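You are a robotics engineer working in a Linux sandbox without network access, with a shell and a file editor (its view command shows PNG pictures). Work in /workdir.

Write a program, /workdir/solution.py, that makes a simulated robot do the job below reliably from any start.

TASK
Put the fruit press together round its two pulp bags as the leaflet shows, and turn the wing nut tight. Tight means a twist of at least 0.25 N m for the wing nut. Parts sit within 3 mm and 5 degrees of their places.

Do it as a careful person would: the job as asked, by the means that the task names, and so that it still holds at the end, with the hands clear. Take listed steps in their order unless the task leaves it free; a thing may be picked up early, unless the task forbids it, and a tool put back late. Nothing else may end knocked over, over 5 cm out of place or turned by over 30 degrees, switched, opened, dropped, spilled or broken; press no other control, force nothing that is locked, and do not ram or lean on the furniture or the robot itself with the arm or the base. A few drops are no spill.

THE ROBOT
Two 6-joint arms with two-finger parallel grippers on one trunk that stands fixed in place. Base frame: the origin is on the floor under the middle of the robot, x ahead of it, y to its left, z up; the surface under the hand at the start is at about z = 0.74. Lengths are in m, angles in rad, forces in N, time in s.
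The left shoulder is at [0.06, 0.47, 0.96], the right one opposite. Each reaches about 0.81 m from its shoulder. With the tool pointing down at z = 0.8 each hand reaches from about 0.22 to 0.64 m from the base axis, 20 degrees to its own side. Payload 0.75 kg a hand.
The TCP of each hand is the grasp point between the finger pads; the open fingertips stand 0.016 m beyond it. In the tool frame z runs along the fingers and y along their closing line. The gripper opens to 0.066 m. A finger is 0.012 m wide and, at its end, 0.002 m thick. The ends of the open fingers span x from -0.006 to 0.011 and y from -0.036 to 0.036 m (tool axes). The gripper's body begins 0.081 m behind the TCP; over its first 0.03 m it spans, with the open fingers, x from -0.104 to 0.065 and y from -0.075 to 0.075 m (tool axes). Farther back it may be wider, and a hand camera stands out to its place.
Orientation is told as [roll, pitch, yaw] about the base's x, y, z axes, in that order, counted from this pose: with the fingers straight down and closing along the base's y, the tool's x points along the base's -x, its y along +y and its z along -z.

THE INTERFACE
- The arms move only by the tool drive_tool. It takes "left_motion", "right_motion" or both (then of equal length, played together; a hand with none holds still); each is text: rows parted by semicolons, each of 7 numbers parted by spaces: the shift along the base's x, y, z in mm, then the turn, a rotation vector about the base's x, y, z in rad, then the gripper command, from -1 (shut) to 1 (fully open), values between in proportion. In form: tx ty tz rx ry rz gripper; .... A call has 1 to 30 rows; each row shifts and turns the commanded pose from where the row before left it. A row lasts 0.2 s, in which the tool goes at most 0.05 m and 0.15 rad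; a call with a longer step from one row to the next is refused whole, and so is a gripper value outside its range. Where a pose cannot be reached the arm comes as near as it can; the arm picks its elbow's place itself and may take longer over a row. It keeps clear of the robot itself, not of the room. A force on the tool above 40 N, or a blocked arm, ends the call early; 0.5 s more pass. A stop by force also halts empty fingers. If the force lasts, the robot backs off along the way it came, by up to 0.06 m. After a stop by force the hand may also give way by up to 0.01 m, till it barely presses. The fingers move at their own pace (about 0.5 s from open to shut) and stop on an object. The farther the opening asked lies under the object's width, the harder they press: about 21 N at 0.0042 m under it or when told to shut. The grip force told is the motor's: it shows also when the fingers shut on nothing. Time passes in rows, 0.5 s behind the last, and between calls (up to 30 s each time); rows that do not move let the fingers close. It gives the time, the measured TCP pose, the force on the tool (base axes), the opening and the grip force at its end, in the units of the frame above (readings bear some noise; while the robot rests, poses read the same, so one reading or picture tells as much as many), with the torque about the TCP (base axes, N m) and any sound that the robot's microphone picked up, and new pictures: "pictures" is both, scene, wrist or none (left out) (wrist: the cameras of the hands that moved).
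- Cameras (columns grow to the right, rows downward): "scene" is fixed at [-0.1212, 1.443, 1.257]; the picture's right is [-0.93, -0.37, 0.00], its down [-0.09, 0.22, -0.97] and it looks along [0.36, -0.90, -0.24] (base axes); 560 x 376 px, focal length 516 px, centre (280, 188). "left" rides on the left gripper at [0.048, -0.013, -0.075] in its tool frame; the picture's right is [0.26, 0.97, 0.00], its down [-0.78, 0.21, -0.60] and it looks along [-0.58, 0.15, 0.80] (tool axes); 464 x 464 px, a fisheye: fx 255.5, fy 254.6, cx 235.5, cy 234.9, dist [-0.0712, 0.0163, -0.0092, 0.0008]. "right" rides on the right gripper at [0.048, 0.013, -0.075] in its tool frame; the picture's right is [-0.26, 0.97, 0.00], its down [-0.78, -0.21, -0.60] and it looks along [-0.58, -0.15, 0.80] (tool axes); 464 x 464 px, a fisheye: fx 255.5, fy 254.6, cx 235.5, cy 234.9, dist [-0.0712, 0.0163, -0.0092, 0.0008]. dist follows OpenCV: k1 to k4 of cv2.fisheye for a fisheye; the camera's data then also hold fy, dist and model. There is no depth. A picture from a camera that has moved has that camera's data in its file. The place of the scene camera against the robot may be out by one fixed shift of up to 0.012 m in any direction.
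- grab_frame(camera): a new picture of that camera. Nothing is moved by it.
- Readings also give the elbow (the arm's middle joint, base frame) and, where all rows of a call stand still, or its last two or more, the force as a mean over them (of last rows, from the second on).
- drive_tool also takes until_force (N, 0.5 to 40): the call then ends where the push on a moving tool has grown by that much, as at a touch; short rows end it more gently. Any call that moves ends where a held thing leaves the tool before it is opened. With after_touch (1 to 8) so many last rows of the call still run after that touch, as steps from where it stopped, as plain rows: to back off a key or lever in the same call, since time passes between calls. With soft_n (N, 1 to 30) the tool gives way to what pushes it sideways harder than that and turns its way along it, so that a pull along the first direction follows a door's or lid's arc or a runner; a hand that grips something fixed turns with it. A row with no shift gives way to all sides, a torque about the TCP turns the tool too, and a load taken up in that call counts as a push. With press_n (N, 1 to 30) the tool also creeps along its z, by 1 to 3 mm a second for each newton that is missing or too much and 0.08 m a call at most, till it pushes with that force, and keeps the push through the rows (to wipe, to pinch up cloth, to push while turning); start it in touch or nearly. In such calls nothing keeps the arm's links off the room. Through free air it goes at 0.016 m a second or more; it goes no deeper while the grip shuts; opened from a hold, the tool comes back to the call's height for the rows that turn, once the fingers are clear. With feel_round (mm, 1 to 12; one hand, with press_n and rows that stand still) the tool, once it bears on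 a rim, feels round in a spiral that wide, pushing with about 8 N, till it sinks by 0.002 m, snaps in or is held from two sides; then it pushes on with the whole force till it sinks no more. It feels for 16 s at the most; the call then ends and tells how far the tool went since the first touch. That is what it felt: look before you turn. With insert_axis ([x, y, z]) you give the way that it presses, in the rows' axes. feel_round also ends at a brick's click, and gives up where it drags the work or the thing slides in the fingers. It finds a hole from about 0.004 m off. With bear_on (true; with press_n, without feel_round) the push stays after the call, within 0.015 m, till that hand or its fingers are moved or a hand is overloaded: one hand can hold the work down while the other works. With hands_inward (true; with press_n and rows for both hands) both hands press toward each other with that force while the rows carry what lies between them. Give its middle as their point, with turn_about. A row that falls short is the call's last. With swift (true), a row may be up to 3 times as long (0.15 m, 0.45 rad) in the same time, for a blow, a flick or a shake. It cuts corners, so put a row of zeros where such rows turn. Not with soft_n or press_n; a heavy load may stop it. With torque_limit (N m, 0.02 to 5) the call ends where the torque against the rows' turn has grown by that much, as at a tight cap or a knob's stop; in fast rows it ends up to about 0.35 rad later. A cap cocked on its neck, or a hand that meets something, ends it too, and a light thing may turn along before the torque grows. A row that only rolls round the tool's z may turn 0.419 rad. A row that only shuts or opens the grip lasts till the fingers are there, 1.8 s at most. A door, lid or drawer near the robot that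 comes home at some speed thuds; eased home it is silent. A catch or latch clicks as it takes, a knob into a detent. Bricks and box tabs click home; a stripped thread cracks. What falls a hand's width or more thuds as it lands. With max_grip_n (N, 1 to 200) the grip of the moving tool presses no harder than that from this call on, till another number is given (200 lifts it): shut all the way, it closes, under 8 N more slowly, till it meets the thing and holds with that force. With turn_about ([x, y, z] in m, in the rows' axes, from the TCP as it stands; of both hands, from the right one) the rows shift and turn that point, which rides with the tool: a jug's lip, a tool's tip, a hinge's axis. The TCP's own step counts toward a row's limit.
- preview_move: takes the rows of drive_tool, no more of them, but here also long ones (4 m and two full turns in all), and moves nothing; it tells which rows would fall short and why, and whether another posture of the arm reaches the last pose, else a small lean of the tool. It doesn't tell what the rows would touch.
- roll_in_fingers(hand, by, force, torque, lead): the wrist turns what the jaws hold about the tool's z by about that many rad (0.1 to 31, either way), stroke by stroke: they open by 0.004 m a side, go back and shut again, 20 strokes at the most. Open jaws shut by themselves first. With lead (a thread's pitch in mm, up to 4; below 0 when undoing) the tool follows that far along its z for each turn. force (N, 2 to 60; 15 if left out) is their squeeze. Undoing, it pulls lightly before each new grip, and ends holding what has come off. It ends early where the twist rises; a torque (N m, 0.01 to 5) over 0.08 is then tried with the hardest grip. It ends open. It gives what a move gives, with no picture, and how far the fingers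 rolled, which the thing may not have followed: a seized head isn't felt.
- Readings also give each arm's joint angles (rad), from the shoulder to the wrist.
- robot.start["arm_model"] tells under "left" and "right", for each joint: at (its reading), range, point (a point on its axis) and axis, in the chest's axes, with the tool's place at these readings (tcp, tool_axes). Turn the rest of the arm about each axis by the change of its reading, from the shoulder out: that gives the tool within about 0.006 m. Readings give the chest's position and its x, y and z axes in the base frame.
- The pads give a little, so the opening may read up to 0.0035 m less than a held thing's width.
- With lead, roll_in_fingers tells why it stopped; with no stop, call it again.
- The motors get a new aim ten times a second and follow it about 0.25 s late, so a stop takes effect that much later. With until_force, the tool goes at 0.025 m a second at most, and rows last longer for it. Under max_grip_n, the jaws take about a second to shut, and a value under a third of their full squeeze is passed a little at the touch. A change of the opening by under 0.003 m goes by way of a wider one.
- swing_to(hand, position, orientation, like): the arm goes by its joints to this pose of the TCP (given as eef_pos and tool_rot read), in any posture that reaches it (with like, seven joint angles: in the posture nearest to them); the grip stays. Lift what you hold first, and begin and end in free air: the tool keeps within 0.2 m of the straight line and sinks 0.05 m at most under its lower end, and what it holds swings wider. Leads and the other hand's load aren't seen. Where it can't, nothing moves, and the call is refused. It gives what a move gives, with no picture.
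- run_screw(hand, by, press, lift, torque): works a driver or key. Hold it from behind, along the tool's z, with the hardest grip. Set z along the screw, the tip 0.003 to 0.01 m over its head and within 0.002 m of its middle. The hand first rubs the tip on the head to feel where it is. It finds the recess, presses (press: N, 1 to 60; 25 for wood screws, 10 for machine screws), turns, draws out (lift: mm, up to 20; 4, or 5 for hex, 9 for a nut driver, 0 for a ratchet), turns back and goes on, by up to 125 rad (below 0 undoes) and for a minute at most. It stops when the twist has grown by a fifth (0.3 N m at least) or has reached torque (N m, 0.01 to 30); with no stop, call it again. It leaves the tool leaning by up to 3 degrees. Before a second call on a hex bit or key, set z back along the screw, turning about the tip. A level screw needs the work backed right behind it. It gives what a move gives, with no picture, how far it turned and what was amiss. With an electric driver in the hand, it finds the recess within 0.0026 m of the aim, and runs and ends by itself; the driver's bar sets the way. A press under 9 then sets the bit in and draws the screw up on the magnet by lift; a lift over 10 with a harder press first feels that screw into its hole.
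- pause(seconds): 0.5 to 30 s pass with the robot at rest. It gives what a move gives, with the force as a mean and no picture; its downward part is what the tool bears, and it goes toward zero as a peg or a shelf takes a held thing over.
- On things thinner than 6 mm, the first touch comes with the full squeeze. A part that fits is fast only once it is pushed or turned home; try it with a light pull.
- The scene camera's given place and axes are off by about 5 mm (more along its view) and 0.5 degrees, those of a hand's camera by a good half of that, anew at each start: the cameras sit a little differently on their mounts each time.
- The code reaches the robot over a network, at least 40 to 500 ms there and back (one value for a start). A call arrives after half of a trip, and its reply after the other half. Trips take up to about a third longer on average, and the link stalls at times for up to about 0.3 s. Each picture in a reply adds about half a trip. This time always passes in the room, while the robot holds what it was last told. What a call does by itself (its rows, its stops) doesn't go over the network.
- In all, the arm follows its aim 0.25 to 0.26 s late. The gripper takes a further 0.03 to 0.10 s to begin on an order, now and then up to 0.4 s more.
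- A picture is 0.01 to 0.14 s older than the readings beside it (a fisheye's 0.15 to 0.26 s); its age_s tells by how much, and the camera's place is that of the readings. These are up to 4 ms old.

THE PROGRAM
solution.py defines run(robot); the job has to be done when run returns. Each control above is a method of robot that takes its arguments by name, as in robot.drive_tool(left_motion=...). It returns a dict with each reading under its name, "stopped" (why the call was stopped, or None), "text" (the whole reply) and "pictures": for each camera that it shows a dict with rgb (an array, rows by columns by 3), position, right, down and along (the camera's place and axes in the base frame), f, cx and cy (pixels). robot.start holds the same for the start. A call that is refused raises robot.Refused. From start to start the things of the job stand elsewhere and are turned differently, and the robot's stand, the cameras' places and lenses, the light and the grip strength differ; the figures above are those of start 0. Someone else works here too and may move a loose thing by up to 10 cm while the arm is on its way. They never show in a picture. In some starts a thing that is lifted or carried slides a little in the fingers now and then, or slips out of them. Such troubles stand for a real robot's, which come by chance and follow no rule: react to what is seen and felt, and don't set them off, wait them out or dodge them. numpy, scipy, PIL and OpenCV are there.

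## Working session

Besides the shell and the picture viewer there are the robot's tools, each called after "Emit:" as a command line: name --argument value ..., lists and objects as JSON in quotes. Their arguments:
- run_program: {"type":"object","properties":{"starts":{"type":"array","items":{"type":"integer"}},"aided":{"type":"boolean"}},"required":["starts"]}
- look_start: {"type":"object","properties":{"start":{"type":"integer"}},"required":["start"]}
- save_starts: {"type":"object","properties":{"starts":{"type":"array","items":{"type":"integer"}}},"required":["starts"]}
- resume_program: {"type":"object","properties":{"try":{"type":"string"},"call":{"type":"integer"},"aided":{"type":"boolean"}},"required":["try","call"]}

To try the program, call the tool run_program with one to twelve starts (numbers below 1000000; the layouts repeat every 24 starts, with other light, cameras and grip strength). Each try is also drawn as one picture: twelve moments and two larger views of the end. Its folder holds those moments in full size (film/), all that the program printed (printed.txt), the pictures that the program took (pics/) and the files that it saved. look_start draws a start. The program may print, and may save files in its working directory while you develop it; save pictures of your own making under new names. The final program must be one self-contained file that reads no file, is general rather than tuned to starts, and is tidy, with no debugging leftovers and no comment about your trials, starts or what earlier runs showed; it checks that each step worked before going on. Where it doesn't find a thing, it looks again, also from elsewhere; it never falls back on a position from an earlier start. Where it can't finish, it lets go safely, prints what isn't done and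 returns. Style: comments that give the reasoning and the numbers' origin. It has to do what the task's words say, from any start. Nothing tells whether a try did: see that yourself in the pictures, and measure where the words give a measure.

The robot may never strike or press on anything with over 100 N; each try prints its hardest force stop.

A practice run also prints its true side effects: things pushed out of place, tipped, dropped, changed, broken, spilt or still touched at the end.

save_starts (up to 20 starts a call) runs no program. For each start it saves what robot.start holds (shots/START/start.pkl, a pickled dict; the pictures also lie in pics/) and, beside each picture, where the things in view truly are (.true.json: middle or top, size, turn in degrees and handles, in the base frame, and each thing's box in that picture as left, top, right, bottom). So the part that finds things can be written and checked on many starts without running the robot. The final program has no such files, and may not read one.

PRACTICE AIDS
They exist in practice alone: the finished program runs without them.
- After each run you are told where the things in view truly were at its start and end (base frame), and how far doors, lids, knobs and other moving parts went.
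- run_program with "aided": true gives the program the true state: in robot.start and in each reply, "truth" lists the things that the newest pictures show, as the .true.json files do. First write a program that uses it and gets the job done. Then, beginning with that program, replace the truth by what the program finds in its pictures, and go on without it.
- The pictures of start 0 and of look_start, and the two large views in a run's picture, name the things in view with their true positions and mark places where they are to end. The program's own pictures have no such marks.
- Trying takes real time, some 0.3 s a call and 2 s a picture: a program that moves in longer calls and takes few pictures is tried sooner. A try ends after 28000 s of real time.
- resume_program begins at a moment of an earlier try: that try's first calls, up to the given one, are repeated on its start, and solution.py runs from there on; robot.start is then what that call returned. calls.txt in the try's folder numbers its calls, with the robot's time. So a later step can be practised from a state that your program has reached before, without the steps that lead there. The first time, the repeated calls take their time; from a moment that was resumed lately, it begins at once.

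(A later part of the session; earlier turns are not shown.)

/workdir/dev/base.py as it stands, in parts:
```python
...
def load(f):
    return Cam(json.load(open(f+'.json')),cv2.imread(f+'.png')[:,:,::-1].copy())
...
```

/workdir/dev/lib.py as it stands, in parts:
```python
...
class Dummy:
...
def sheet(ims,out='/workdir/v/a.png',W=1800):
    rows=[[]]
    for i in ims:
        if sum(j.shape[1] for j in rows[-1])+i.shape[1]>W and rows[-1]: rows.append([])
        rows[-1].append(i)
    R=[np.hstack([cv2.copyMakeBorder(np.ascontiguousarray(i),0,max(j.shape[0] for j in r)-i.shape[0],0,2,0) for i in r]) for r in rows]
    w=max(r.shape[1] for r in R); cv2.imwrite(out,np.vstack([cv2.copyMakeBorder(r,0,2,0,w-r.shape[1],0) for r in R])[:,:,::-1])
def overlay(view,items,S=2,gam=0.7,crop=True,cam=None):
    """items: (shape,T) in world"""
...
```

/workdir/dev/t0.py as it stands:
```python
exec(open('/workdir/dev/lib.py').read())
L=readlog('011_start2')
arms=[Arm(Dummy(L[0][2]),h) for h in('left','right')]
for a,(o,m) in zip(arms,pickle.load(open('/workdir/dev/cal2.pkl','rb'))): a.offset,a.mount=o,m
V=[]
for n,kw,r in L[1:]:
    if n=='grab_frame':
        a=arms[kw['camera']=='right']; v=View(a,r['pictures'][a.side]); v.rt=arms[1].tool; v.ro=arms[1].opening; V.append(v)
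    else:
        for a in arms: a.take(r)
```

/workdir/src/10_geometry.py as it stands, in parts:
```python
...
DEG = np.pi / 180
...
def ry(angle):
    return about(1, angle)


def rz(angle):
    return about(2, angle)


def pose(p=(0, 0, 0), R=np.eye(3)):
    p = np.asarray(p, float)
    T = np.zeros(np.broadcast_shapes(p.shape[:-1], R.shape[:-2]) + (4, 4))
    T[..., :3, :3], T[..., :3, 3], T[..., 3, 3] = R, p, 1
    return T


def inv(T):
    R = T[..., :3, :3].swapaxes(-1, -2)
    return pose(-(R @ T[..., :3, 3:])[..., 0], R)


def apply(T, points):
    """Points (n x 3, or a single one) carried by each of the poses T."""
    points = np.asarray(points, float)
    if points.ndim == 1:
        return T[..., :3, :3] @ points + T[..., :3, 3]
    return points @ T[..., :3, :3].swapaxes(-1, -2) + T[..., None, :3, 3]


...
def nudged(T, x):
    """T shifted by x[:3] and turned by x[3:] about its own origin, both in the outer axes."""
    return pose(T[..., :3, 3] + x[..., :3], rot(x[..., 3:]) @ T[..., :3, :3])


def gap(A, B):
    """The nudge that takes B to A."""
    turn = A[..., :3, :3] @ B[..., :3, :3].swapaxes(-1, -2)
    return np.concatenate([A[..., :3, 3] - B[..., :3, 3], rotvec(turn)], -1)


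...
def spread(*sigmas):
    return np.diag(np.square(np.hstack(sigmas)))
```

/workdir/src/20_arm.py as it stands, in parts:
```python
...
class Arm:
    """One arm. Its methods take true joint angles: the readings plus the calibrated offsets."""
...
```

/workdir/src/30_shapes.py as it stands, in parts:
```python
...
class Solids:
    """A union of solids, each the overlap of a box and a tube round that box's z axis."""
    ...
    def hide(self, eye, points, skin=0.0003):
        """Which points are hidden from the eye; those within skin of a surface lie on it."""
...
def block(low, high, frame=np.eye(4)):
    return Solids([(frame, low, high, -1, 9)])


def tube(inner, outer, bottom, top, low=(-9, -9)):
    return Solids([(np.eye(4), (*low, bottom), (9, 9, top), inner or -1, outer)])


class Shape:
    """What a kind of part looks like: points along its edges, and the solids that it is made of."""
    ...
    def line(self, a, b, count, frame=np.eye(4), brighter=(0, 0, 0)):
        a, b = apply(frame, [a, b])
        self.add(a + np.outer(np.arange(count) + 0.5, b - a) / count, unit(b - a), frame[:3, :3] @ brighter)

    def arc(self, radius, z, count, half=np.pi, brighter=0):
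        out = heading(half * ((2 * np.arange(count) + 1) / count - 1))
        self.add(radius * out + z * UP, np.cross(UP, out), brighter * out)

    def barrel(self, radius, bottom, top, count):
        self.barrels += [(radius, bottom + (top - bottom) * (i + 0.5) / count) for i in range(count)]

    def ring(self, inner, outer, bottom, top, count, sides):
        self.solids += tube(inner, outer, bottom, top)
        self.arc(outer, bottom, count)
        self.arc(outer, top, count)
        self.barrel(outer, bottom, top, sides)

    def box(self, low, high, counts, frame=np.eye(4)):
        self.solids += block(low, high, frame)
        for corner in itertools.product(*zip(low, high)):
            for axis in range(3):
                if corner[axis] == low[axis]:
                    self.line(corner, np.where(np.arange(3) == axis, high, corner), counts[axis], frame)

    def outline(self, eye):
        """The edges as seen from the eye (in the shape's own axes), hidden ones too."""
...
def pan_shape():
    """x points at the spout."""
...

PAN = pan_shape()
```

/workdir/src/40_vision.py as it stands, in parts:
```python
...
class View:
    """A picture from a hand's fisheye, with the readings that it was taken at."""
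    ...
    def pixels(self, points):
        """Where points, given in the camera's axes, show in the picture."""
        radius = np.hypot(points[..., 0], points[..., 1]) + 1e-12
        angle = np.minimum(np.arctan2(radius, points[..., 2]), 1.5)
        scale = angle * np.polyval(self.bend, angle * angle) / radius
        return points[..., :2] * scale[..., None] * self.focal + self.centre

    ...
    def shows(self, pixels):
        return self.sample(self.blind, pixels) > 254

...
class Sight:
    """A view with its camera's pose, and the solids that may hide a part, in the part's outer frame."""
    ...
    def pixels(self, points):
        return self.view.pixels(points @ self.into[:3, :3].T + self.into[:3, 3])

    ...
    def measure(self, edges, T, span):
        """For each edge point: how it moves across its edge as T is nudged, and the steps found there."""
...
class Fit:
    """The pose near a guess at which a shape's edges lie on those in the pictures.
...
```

View /workdir/v/a.png

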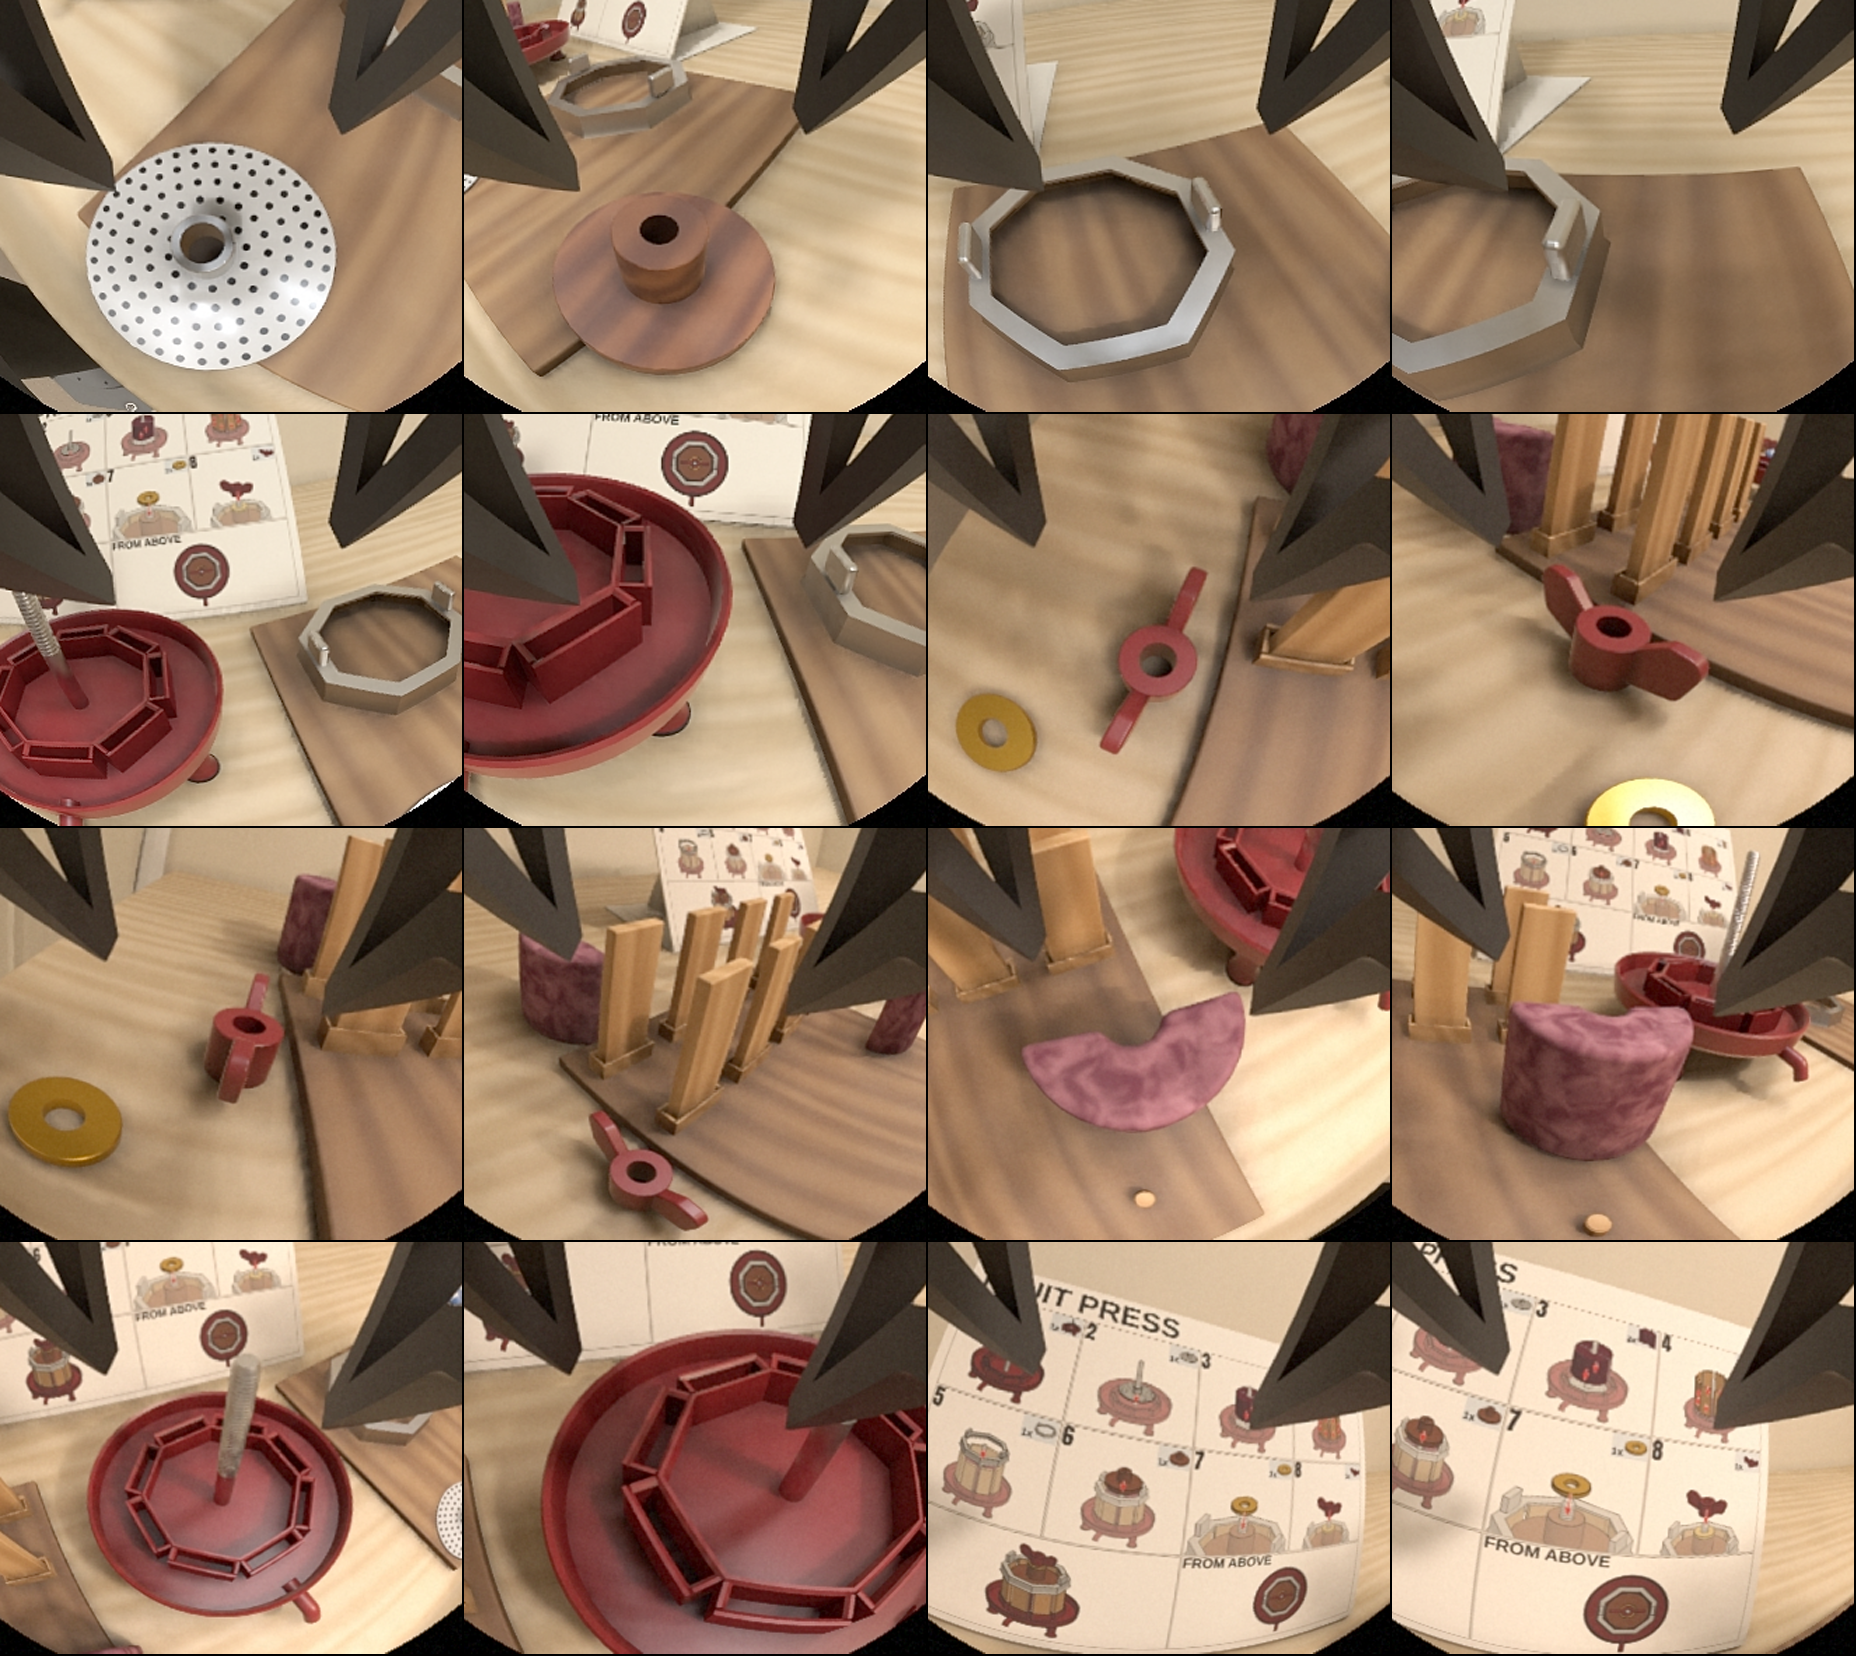

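```bash
cd /workdir && python - <<'E'
s=open('src/30_shapes.py').read()
s=s.replace('''PAN = pan_shape()
''','''def screen_shape():
    s = Shape("drain screen", 0)
    s.solids = tube(0.008, 0.0525, 0, 0.002)
    s.arc(0.0525, 0.002, 64)
    s.ring(0.008, 0.011, 0.002, 0.022, 16, 4)
    s.arc(0.008, 0.022, 16, brighter=1)
    return s


def bag_shape():
    """Half a ring; x points from the flat face to the round one."""
    s = Shape("pulp bag", 1)
    s.solids = tube(0.0135, 0.052, 0, 0.08, low=(0.003, -9))
    s.barrel(0.052, 0, 0.08, 14)
    for z in (0, 0.08):
        s.arc(0.052, z, 32, half=math.acos(0.003 / 0.052))
        s.arc(0.0135, z, 8, half=math.acos(0.003 / 0.0135))
    for side in (1, -1):
        for a, b, count in (((0.0132, 0), (0.0519, 0), 7), ((0.0132, 0.08), (0.0519, 0.08), 7),
                            ((0.0519, 0), (0.0519, 0.08), 12)):
            s.line((0.003, side * a[0], a[1]), (0.003, side * b[0], b[1]), count)
    return s


def stave_shape():
    """x runs through its thickness."""
    s = Shape("stave", 2)
    s.box((-0.0045, -0.02, 0), (0.0045, 0.02, 0.11), (4, 8, 16))
    return s


def hoop_shape():
    """An eight-sided skirt under a flange; the two lugs stand on the y axis."""
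    s = Shape("basket hoop", 2)
    half = math.tan(np.pi / 8)
    for k in range(8):
        frame = pose(R=rz(k * np.pi / 4))
        s.solids += block((0.070, -0.073 * half, 0), (0.073, 0.073 * half, 0.022), frame)
        s.solids += block((0.0595, -0.073 * half, 0.019), (0.073, 0.073 * half, 0.022), frame)
        for x, z in ((0.073, 0), (0.073, 0.022), (0.0595, 0.022)):
            s.line((x, -x * half, z), (x, x * half, z), 8, frame)
        s.line((0.073, 0.073 * half, 0), (0.073, 0.073 * half, 0.022), 3, frame)
    for turn in (np.pi / 2, -np.pi / 2):
        s.box((0.064, -0.013, 0.022), (0.0705, 0.013, 0.041), (2, 6, 5), pose(R=rz(turn)))
    return s


def plate_shape():
    s = Shape("pressing plate", 0)
    s.ring(0.008, 0.0545, 0, 0.015, 56, 2)
    s.ring(0.008, 0.02, 0.015, 0.05, 28, 6)
    s.arc(0.008, 0.05, 20, brighter=1)
    return s


def washer_shape():
    s = Shape("thrust washer", 0)
    s.ring(0.008, 0.021, 0, 0.006, 36, 1)
    s.arc(0.008, 0.006, 16)
    return s


def nut_shape():
    """The wings slant upward along x."""
    s = Shape("wing nut", 2)
    s.ring(0.0075, 0.016, 0, 0.025, 28, 5)
    s.arc(0.0075, 0.025, 16)
    for turn in (0, np.pi):
        s.box((-0.014, -0.0035, -0.009), (0.014, 0.0035, 0.009), (6, 2, 4),
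              pose(rz(turn) @ [0.028, 0, 0.022], rz(turn) @ ry(-25 * DEG)))
    return s


PAN, SCREEN, BAG, STAVE = pan_shape(), screen_shape(), bag_shape(), stave_shape()
HOOP, PLATE, WASHER, NUT = hoop_shape(), plate_shape(), washer_shape(), nut_shape()
''')
open('src/30_shapes.py','w').write(s)
E
cat > dev/t.py <<'E'
exec(open('/workdir/dev/lib.py').read())
class A: read=None; opening=.066
def old(n):
    d='/workdir/runs/005_start2/pics/'+n; j=json.load(open(d+'.json')); j=j.get('camera',j) if isinstance(j.get('camera'),dict) else j
    j['rgb']=cv2.imread(d+'.png')[:,:,::-1]; j.setdefault('f',j.get('fx')); return View(A,j)
par,Ts=pickle.load(open('/workdir/dev/nut.pkl','rb'))
ims=[]
for n,T in zip(['040_left','042_left','043_left','051_left'],Ts):
    v=old(n); s=Sight(v,np.eye(4),Solids())
    best=max((Fit(NUT,T@pose((0,0,.001),rz(a)),spread([.003]*3,[.1]*3),[s]) for a in np.arange(0,3.14,.2)),key=lambda f:f.score)
    print(best.score); ims.append(overlay(v,[(NUT,best.T)],S=6,cam=np.eye(4)))
sheet(ims)
E
cat runs/005_start2/pics/040_left.json | head -c 600; python dev/t.py
```

```text
{"position": [0.4237, 0.4838, 0.9069], "right": [-0.2558, 0.9667, -0.0076], "down": [0.768, 0.208, 0.6056], "along": [0.5871, 0.1491, -0.7957], "f": 255.5, "cx": 235.5, "cy": 234.9, "fy": 254.6, "dist": [-0.0712, 0.0163, -0.0092, 0.0008], "model": "fisheye", "age_s": 0.212}0.75162995
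0.7021331
0.837733
0.76646847
```

View /workdir/v/a.png

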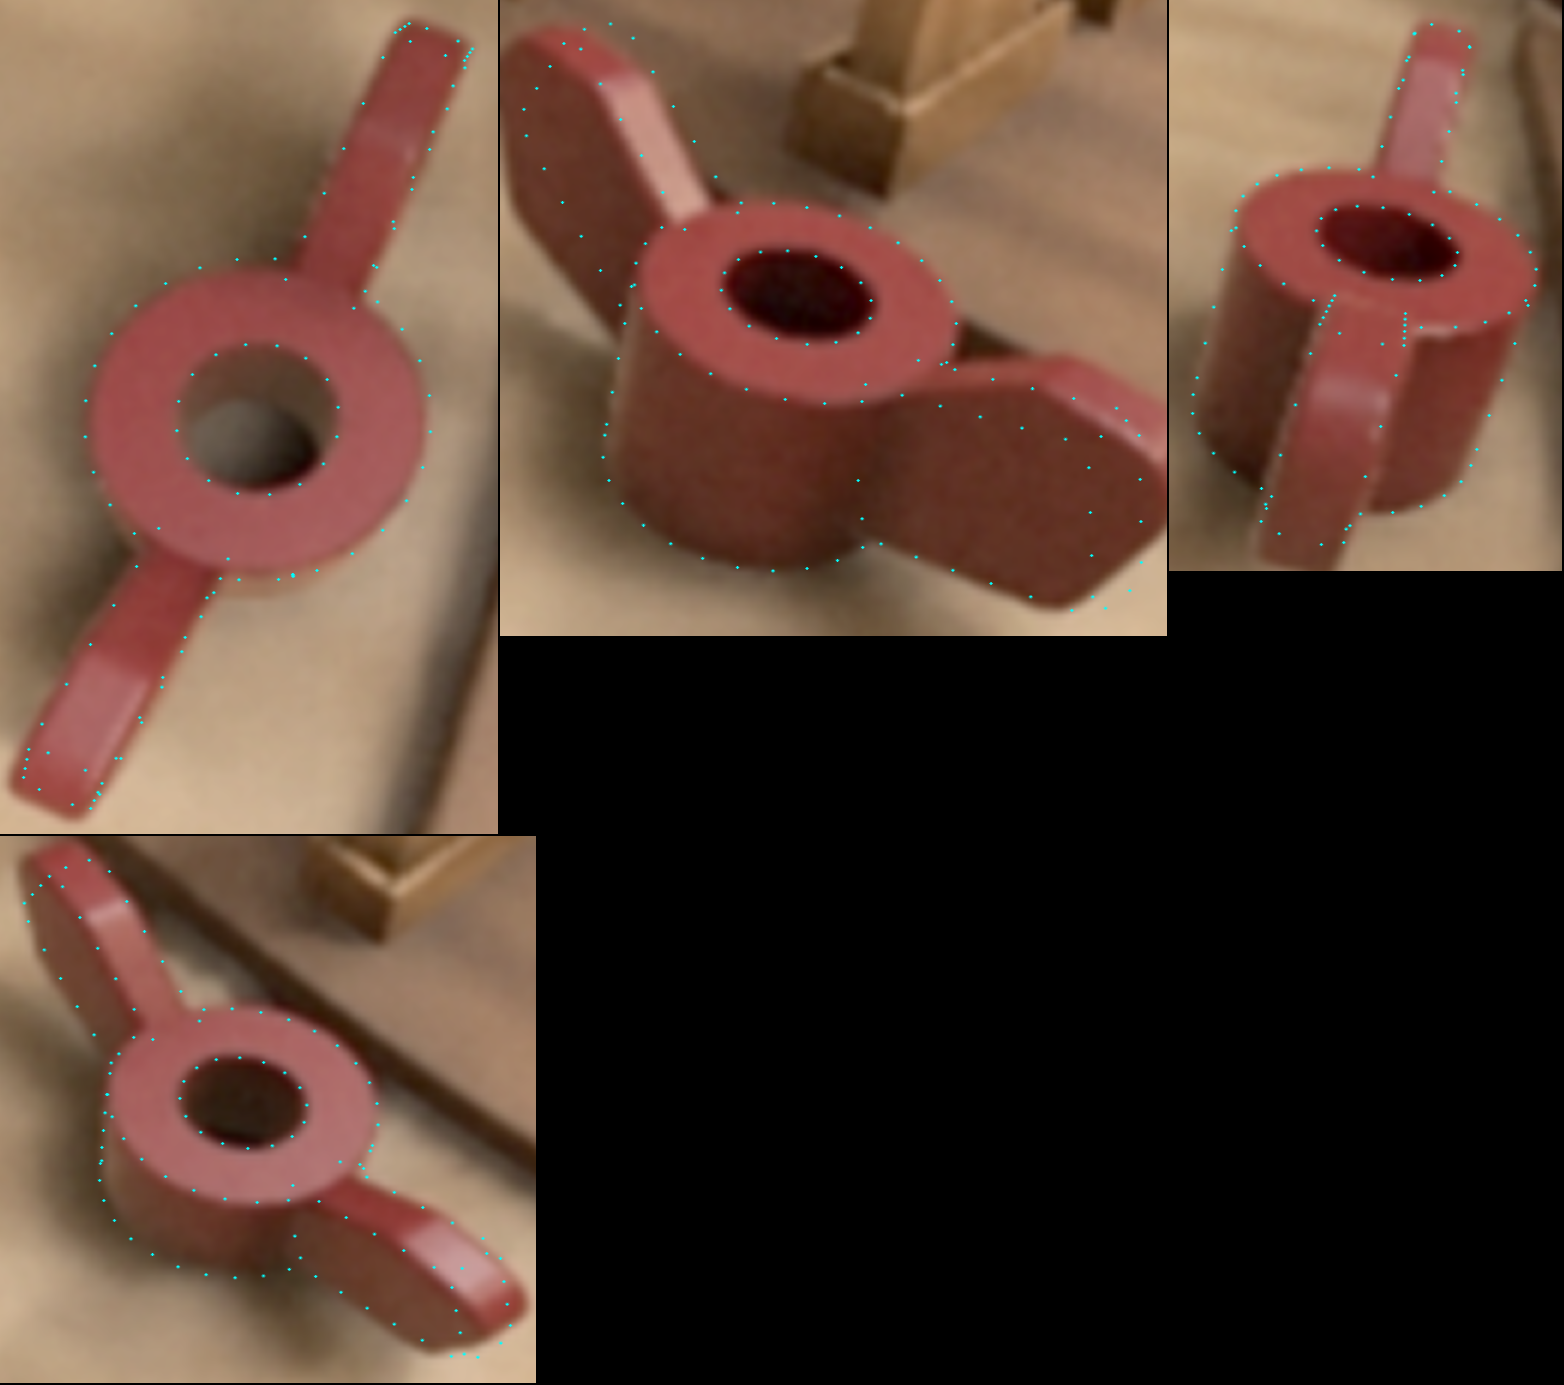

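```bash
cd /workdir && cat >> dev/lib.py <<'E'
def tune(fn,par,groups,widths=(3,2,2,1.5,1.5,1,1,.8,.8),pd=.003,verbose=True):
    """groups: [[sights,T,doubt]]; fits shape parameters (dict) and poses together"""
    keys=list(par); p0=np.array([par[k] for k in keys],float); p=p0.copy(); n=len(keys); T0=[g[1] for g in groups]
    for width in widths:
        shapes=[fn(**dict(zip(keys,p+1e-5*e))) for e in np.vstack([np.zeros(n),np.eye(n)])]; data=[]
        for sights,T,doubt in groups:
            F=[]
            for s in sights:
                eye=apply(inv(T),s.eye); O=[sh.outline(eye) for sh in shapes]; e=O[0]; W=apply(T,e[:,0])
                ok=s.view.shows(s.pixels(W))&~shapes[0].solids.hide(eye,e[:,0])&~s.screens.hide(s.eye,W,skin=-.0005)
                if ok.sum()<5: continue
                J,wh,st=s.measure(e[ok],T,max(3,int(2.5*width)))
                Jp=np.stack([(((o[ok,0]-e[ok,0])/1e-5@T[:3,:3].T)*J[:,:3]).sum(1) for o in O[1:]],1)
                F.append((J,Jp,wh,st))
            data.append([np.concatenate(x) for x in zip(*F)] if F else None)
        dp=np.zeros(n); X=np.zeros((len(groups),6))
        for it in range(5):
            H=np.eye(n)/pd**2; g=-(p+dp-p0)/pd**2; keep=[]
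            for i,(d,(sg,T,doubt)) in enumerate(zip(data,groups)):
                if d is None: keep.append(None); continue
                J,Jp,wh,st=d; off=wh-(J@X[i]+Jp@dp)[:,None]; pull=st**2*np.exp(-.5*(off/width)**2); tot=pull.sum(1); w=tot/(tot+.003)/width**2; r=(pull*off).sum(1)/(tot+1e-12)
                P=np.linalg.inv(doubt); A=J.T@(J*w[:,None])+P; B=J.T@(Jp*w[:,None]); a=J.T@(w*r)-P@(gap(T,T0[i])+X[i]); Ai=np.linalg.inv(A)
                H+=Jp.T@(Jp*w[:,None])-B.T@Ai@B; g+=Jp.T@(w*r)-B.T@Ai@a; keep.append((Ai,B,a))
            st_=np.linalg.solve(H,g); dp+=st_
            for i,k in enumerate(keep):
                if k: X[i]+=k[0]@(k[2]-k[1]@st_)
        p+=dp
        for i,g_ in enumerate(groups): g_[1]=nudged(g_[1],X[i])
    if verbose: print(' '.join('%s=%.4f(%.1f)'%(k,v,s*1e3) for k,v,s in zip(keys,p,np.sqrt(np.diag(np.linalg.inv(H))))))
    return dict(zip(keys,p))
E
cat >> dev/t.py <<'E'
def nut(h,ri,t,z0,x1,z1,z2,x3,x4,z4,z5):
    s=Shape('n',2); s.ring(ri,.016,0,h,28,5); s.arc(ri,h,16)
    W=[(0.0155,z0),(x1,z1),(.0445,z2),(x3,.036),(x4,z4),(.0155,z5)]
    for turn in (0,np.pi):
        F=pose(R=rz(turn))
        s.solids+=block((-0.014, -t, -0.007), (0.012, t, 0.007),pose(rz(turn) @ [0.028, 0, 0.022], rz(turn) @ ry(-30 * DEG)))
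        for y in (t,-t):
            for a,b,c in zip(W,W[1:],(6,6,2,4,5)): s.line((a[0],y,a[1]),(b[0],y,b[1]),c,F)
    return s
par=dict(h=.025,ri=.0075,t=.0035,z0=.007,x1=.037,z1=.014,z2=.031,x3=.042,x4=.029,z4=.035,z5=.022)
G=[]
for n,T in zip(['040_left','042_left','043_left','051_left'],Ts):
    v=old(n); s=Sight(v,np.eye(4),Solids())
    best=max((Fit(nut(**par),T@pose((0,0,.001),rz(a)),spread([.003]*3,[.1]*3),[s]) for a in np.arange(0,3.14,.2)),key=lambda f:f.score)
    G.append([[s],best.T,spread([.01]*3,[.2]*3)])
par=tune(nut,par,G)
sheet([overlay(g[0][0].view,[(nut(**par),g[1])],S=4,cam=np.eye(4)) for g in G])
E
python dev/t.py
```

```text
0.75162995
0.7021331
0.837733
0.76646847
h=0.0260(0.2) ri=0.0076(0.1) t=0.0039(0.0) z0=0.0059(0.5) x1=0.0406(0.3) z1=0.0136(0.5) z2=0.0296(0.6) x3=0.0410(0.4) x4=0.0278(0.6) z4=0.0354(0.4) z5=0.0256(0.4)
```

View /workdir/v/a.png

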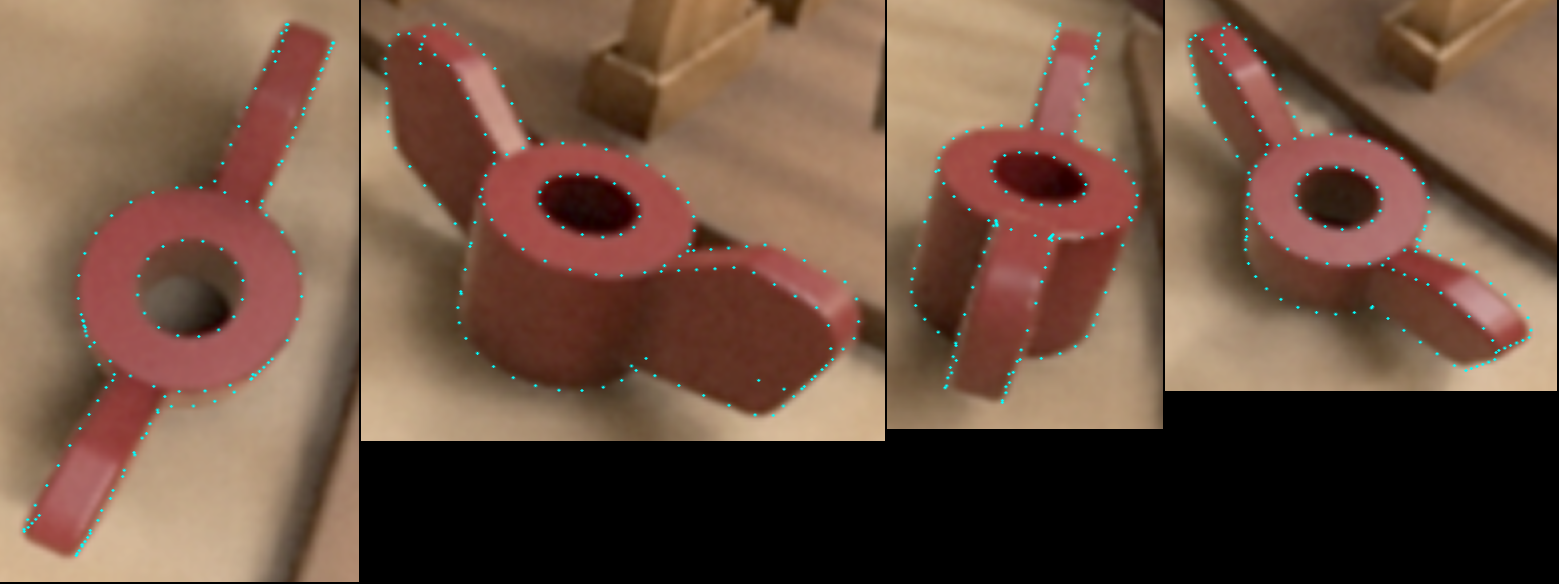

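```bash
cd /workdir && cat > dev/t.py <<'E'
exec(open('/workdir/dev/lib.py').read())
View.blind_pixels=lambda s:np.full(s.image.shape[:2],255,np.uint8)
def fingers(ax0,ay0,ax1,ay1,bx0,by0,bx1,by1,ty,tz):
    s=Shape('f',1)
    for k in (1,-1):
        s.line((ax0,k*ay0,.014),(ax1,k*ay1,-.03),20,brighter=(0,-k,0))
        s.line((bx0,k*by0,.014),(bx1,k*by1,-.026),20,brighter=(1,0,0))
        s.line((-.001,k*ty,tz),(.007,k*ty,tz),8,brighter=(0,0,1))
    return s
par=dict(ax0=-.003,ay0=.0335,ax1=-.019,ay1=.037,bx0=.009,by0=.0365,bx1=.018,by1=.053,ty=.0335,tz=.016)
G=[];kind=[]
def add(v,tight):
    s=Sight(v,v.arm.mount,Solids()); d=spread([.0007]*3,[.003]*3) if tight else spread([.004]*3,[.008]*3)
    G.append([[s],np.eye(4),d])
for k in range(24):
    st=pickle.load(open(f'/workdir/shots/{k}/start.pkl','rb'))
    for h in('left','right'): a=Arm(Dummy(st),h); add(View(a,st['pictures'][h]),0)
for k in (2,74):
    L=pickle.load(open(f'/workdir/runs/007_start{k}/log.pkl','rb')); st=L[0]
    for h,(o,m) in zip(('left','right'),pickle.load(open(f'/workdir/dev/cal{k}.pkl','rb'))):
        a=Arm(Dummy(st),h); a.mount=m; add(View(a,st['pictures'][h]),1)
par=tune(fingers,par,G,widths=(12,10,8,6,4,3,2,1.5,1,1,.8,.8))
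X=np.array([gap(inv(g[1])@g[0][0].view.arm.mount,g[0][0].view.arm.mount) for g in G])*1e3
print(X[:48].mean(0),X[:48].std(0)); print(X[48:])
M=np.array([(inv(g[1])@g[0][0].view.arm.mount)[:3,3] for g in G[:48]])*1e3; print(M[::2].mean(0),M[::2].std(0),M[1::2].mean(0),M[1::2].std(0))
F=[Fit(fingers(**par),np.eye(4),spread([.004]*3,[.008]*3),g[0],widths=(14,10,7,5,3,2,1,.8)) for g in G]
print(np.array([f.score for f in F]).round(2)); print(np.sqrt(np.diag(F[0].doubt))*1e3)
print(np.array([norm(gap(f.T,g[1])[:3])*1e3 for f,g in zip(F,G)]).round(1))
sheet([overlay(g[0][0].view,[(fingers(**par),g[1])],S=2,gam=.5,cam=g[0][0].view.arm.mount) for g in G[48:]])
E
python dev/t.py
```

```text
ax0=-0.0014(1.1) ay0=0.0331(0.5) ax1=-0.0171(1.1) ay1=0.0374(0.5) bx0=0.0086(0.4) by0=0.0365(1.0) bx1=0.0169(0.4) by1=0.0527(1.1) ty=0.0331(0.4) tz=0.0147(1.2)
[ 0.1825  0.0326 -2.0439 -1.0906  0.0594 -0.2833] [2.5269 1.8049 2.9243 3.0068 3.846  3.1807]
[[-0.1309  0.0198  1.0213  0.1705  0.1983 -0.7569]
 [ 0.001  -0.4058  0.3642 -1.9538 -1.0285  2.6618]
 [ 0.0863 -0.2315  1.532   1.7483 -0.4894 -4.097 ]
 [-0.3425 -0.18    0.2432  0.8435  0.6691 -2.7776]]
[ 48.7131 -12.6478 -77.2929] [2.4352 1.7968 2.8496] [ 48.0721  12.9412 -76.4992] [2.0047 1.8316 2.6077]
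[0.94 0.93 0.98 0.93 0.99 0.86 0.98 0.92 0.94 0.97 0.99 0.99 0.96 0.99 1.   0.93 0.97 0.95 0.97 0.92 0.95 0.91 0.99 0.98 0.97 0.97 1.   0.96 0.94 0.97 0.94 1.   0.89 0.9  0.96 0.92 0.97
 0.99 0.99 0.97 0.98 0.91 0.97 0.98 0.96 0.98 0.91 0.95 0.99 0.86 0.96 0.94]
[0.1592 0.1401 0.3801 5.4177 5.5258 4.265 ]
[0.  0.  0.  0.  0.  0.  0.  0.  0.  0.  0.  0.  0.  0.  0.  0.  0.  0.  0.  0.  0.  0.  0.  0.  0.  0.  0.  0.  0.  0.  0.  0.  0.  0.  0.  0.  0.  0.  0.  0.  0.  0.  0.  0.  0.  0.  0.
 0.  0.1 0.  0.1 0. ]
```

View /workdir/v/a.png

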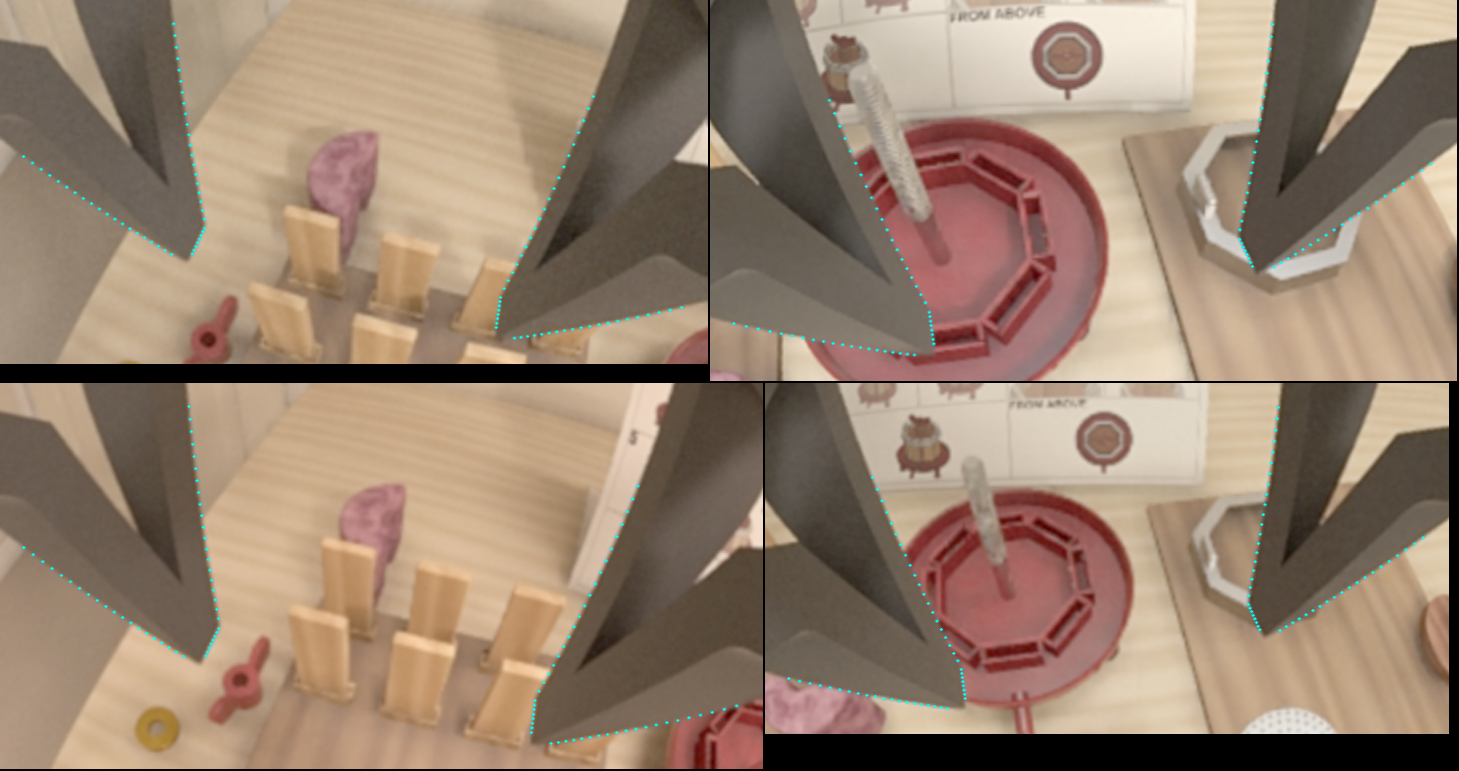

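```bash
cd /workdir && cat dev/t0.py > dev/t.py && cat >> dev/t.py <<'E'
ims=[]
for v in V[32:]:
    im=cv2.resize(v.image,None,fx=2,fy=2)
    for a,b in (((.16,-.6,.84),(.16,.6,.84)),((.16,-.6,.80),(.16,.6,.80)),((.16,.56,.84),(-.1,.56,.84))):
        u=(v.pixels(apply(inv(v.camera),np.linspace(a,b,50)))+.5)*2-.5; cv2.polylines(im,[(u*16).astype(np.int32)],False,(0,255,255),1,cv2.LINE_AA,4)
    ims.append(im[::-1,::-1][:700])
sheet(ims,W=1900)
E
python dev/t.py
```

```text
(no output)
```

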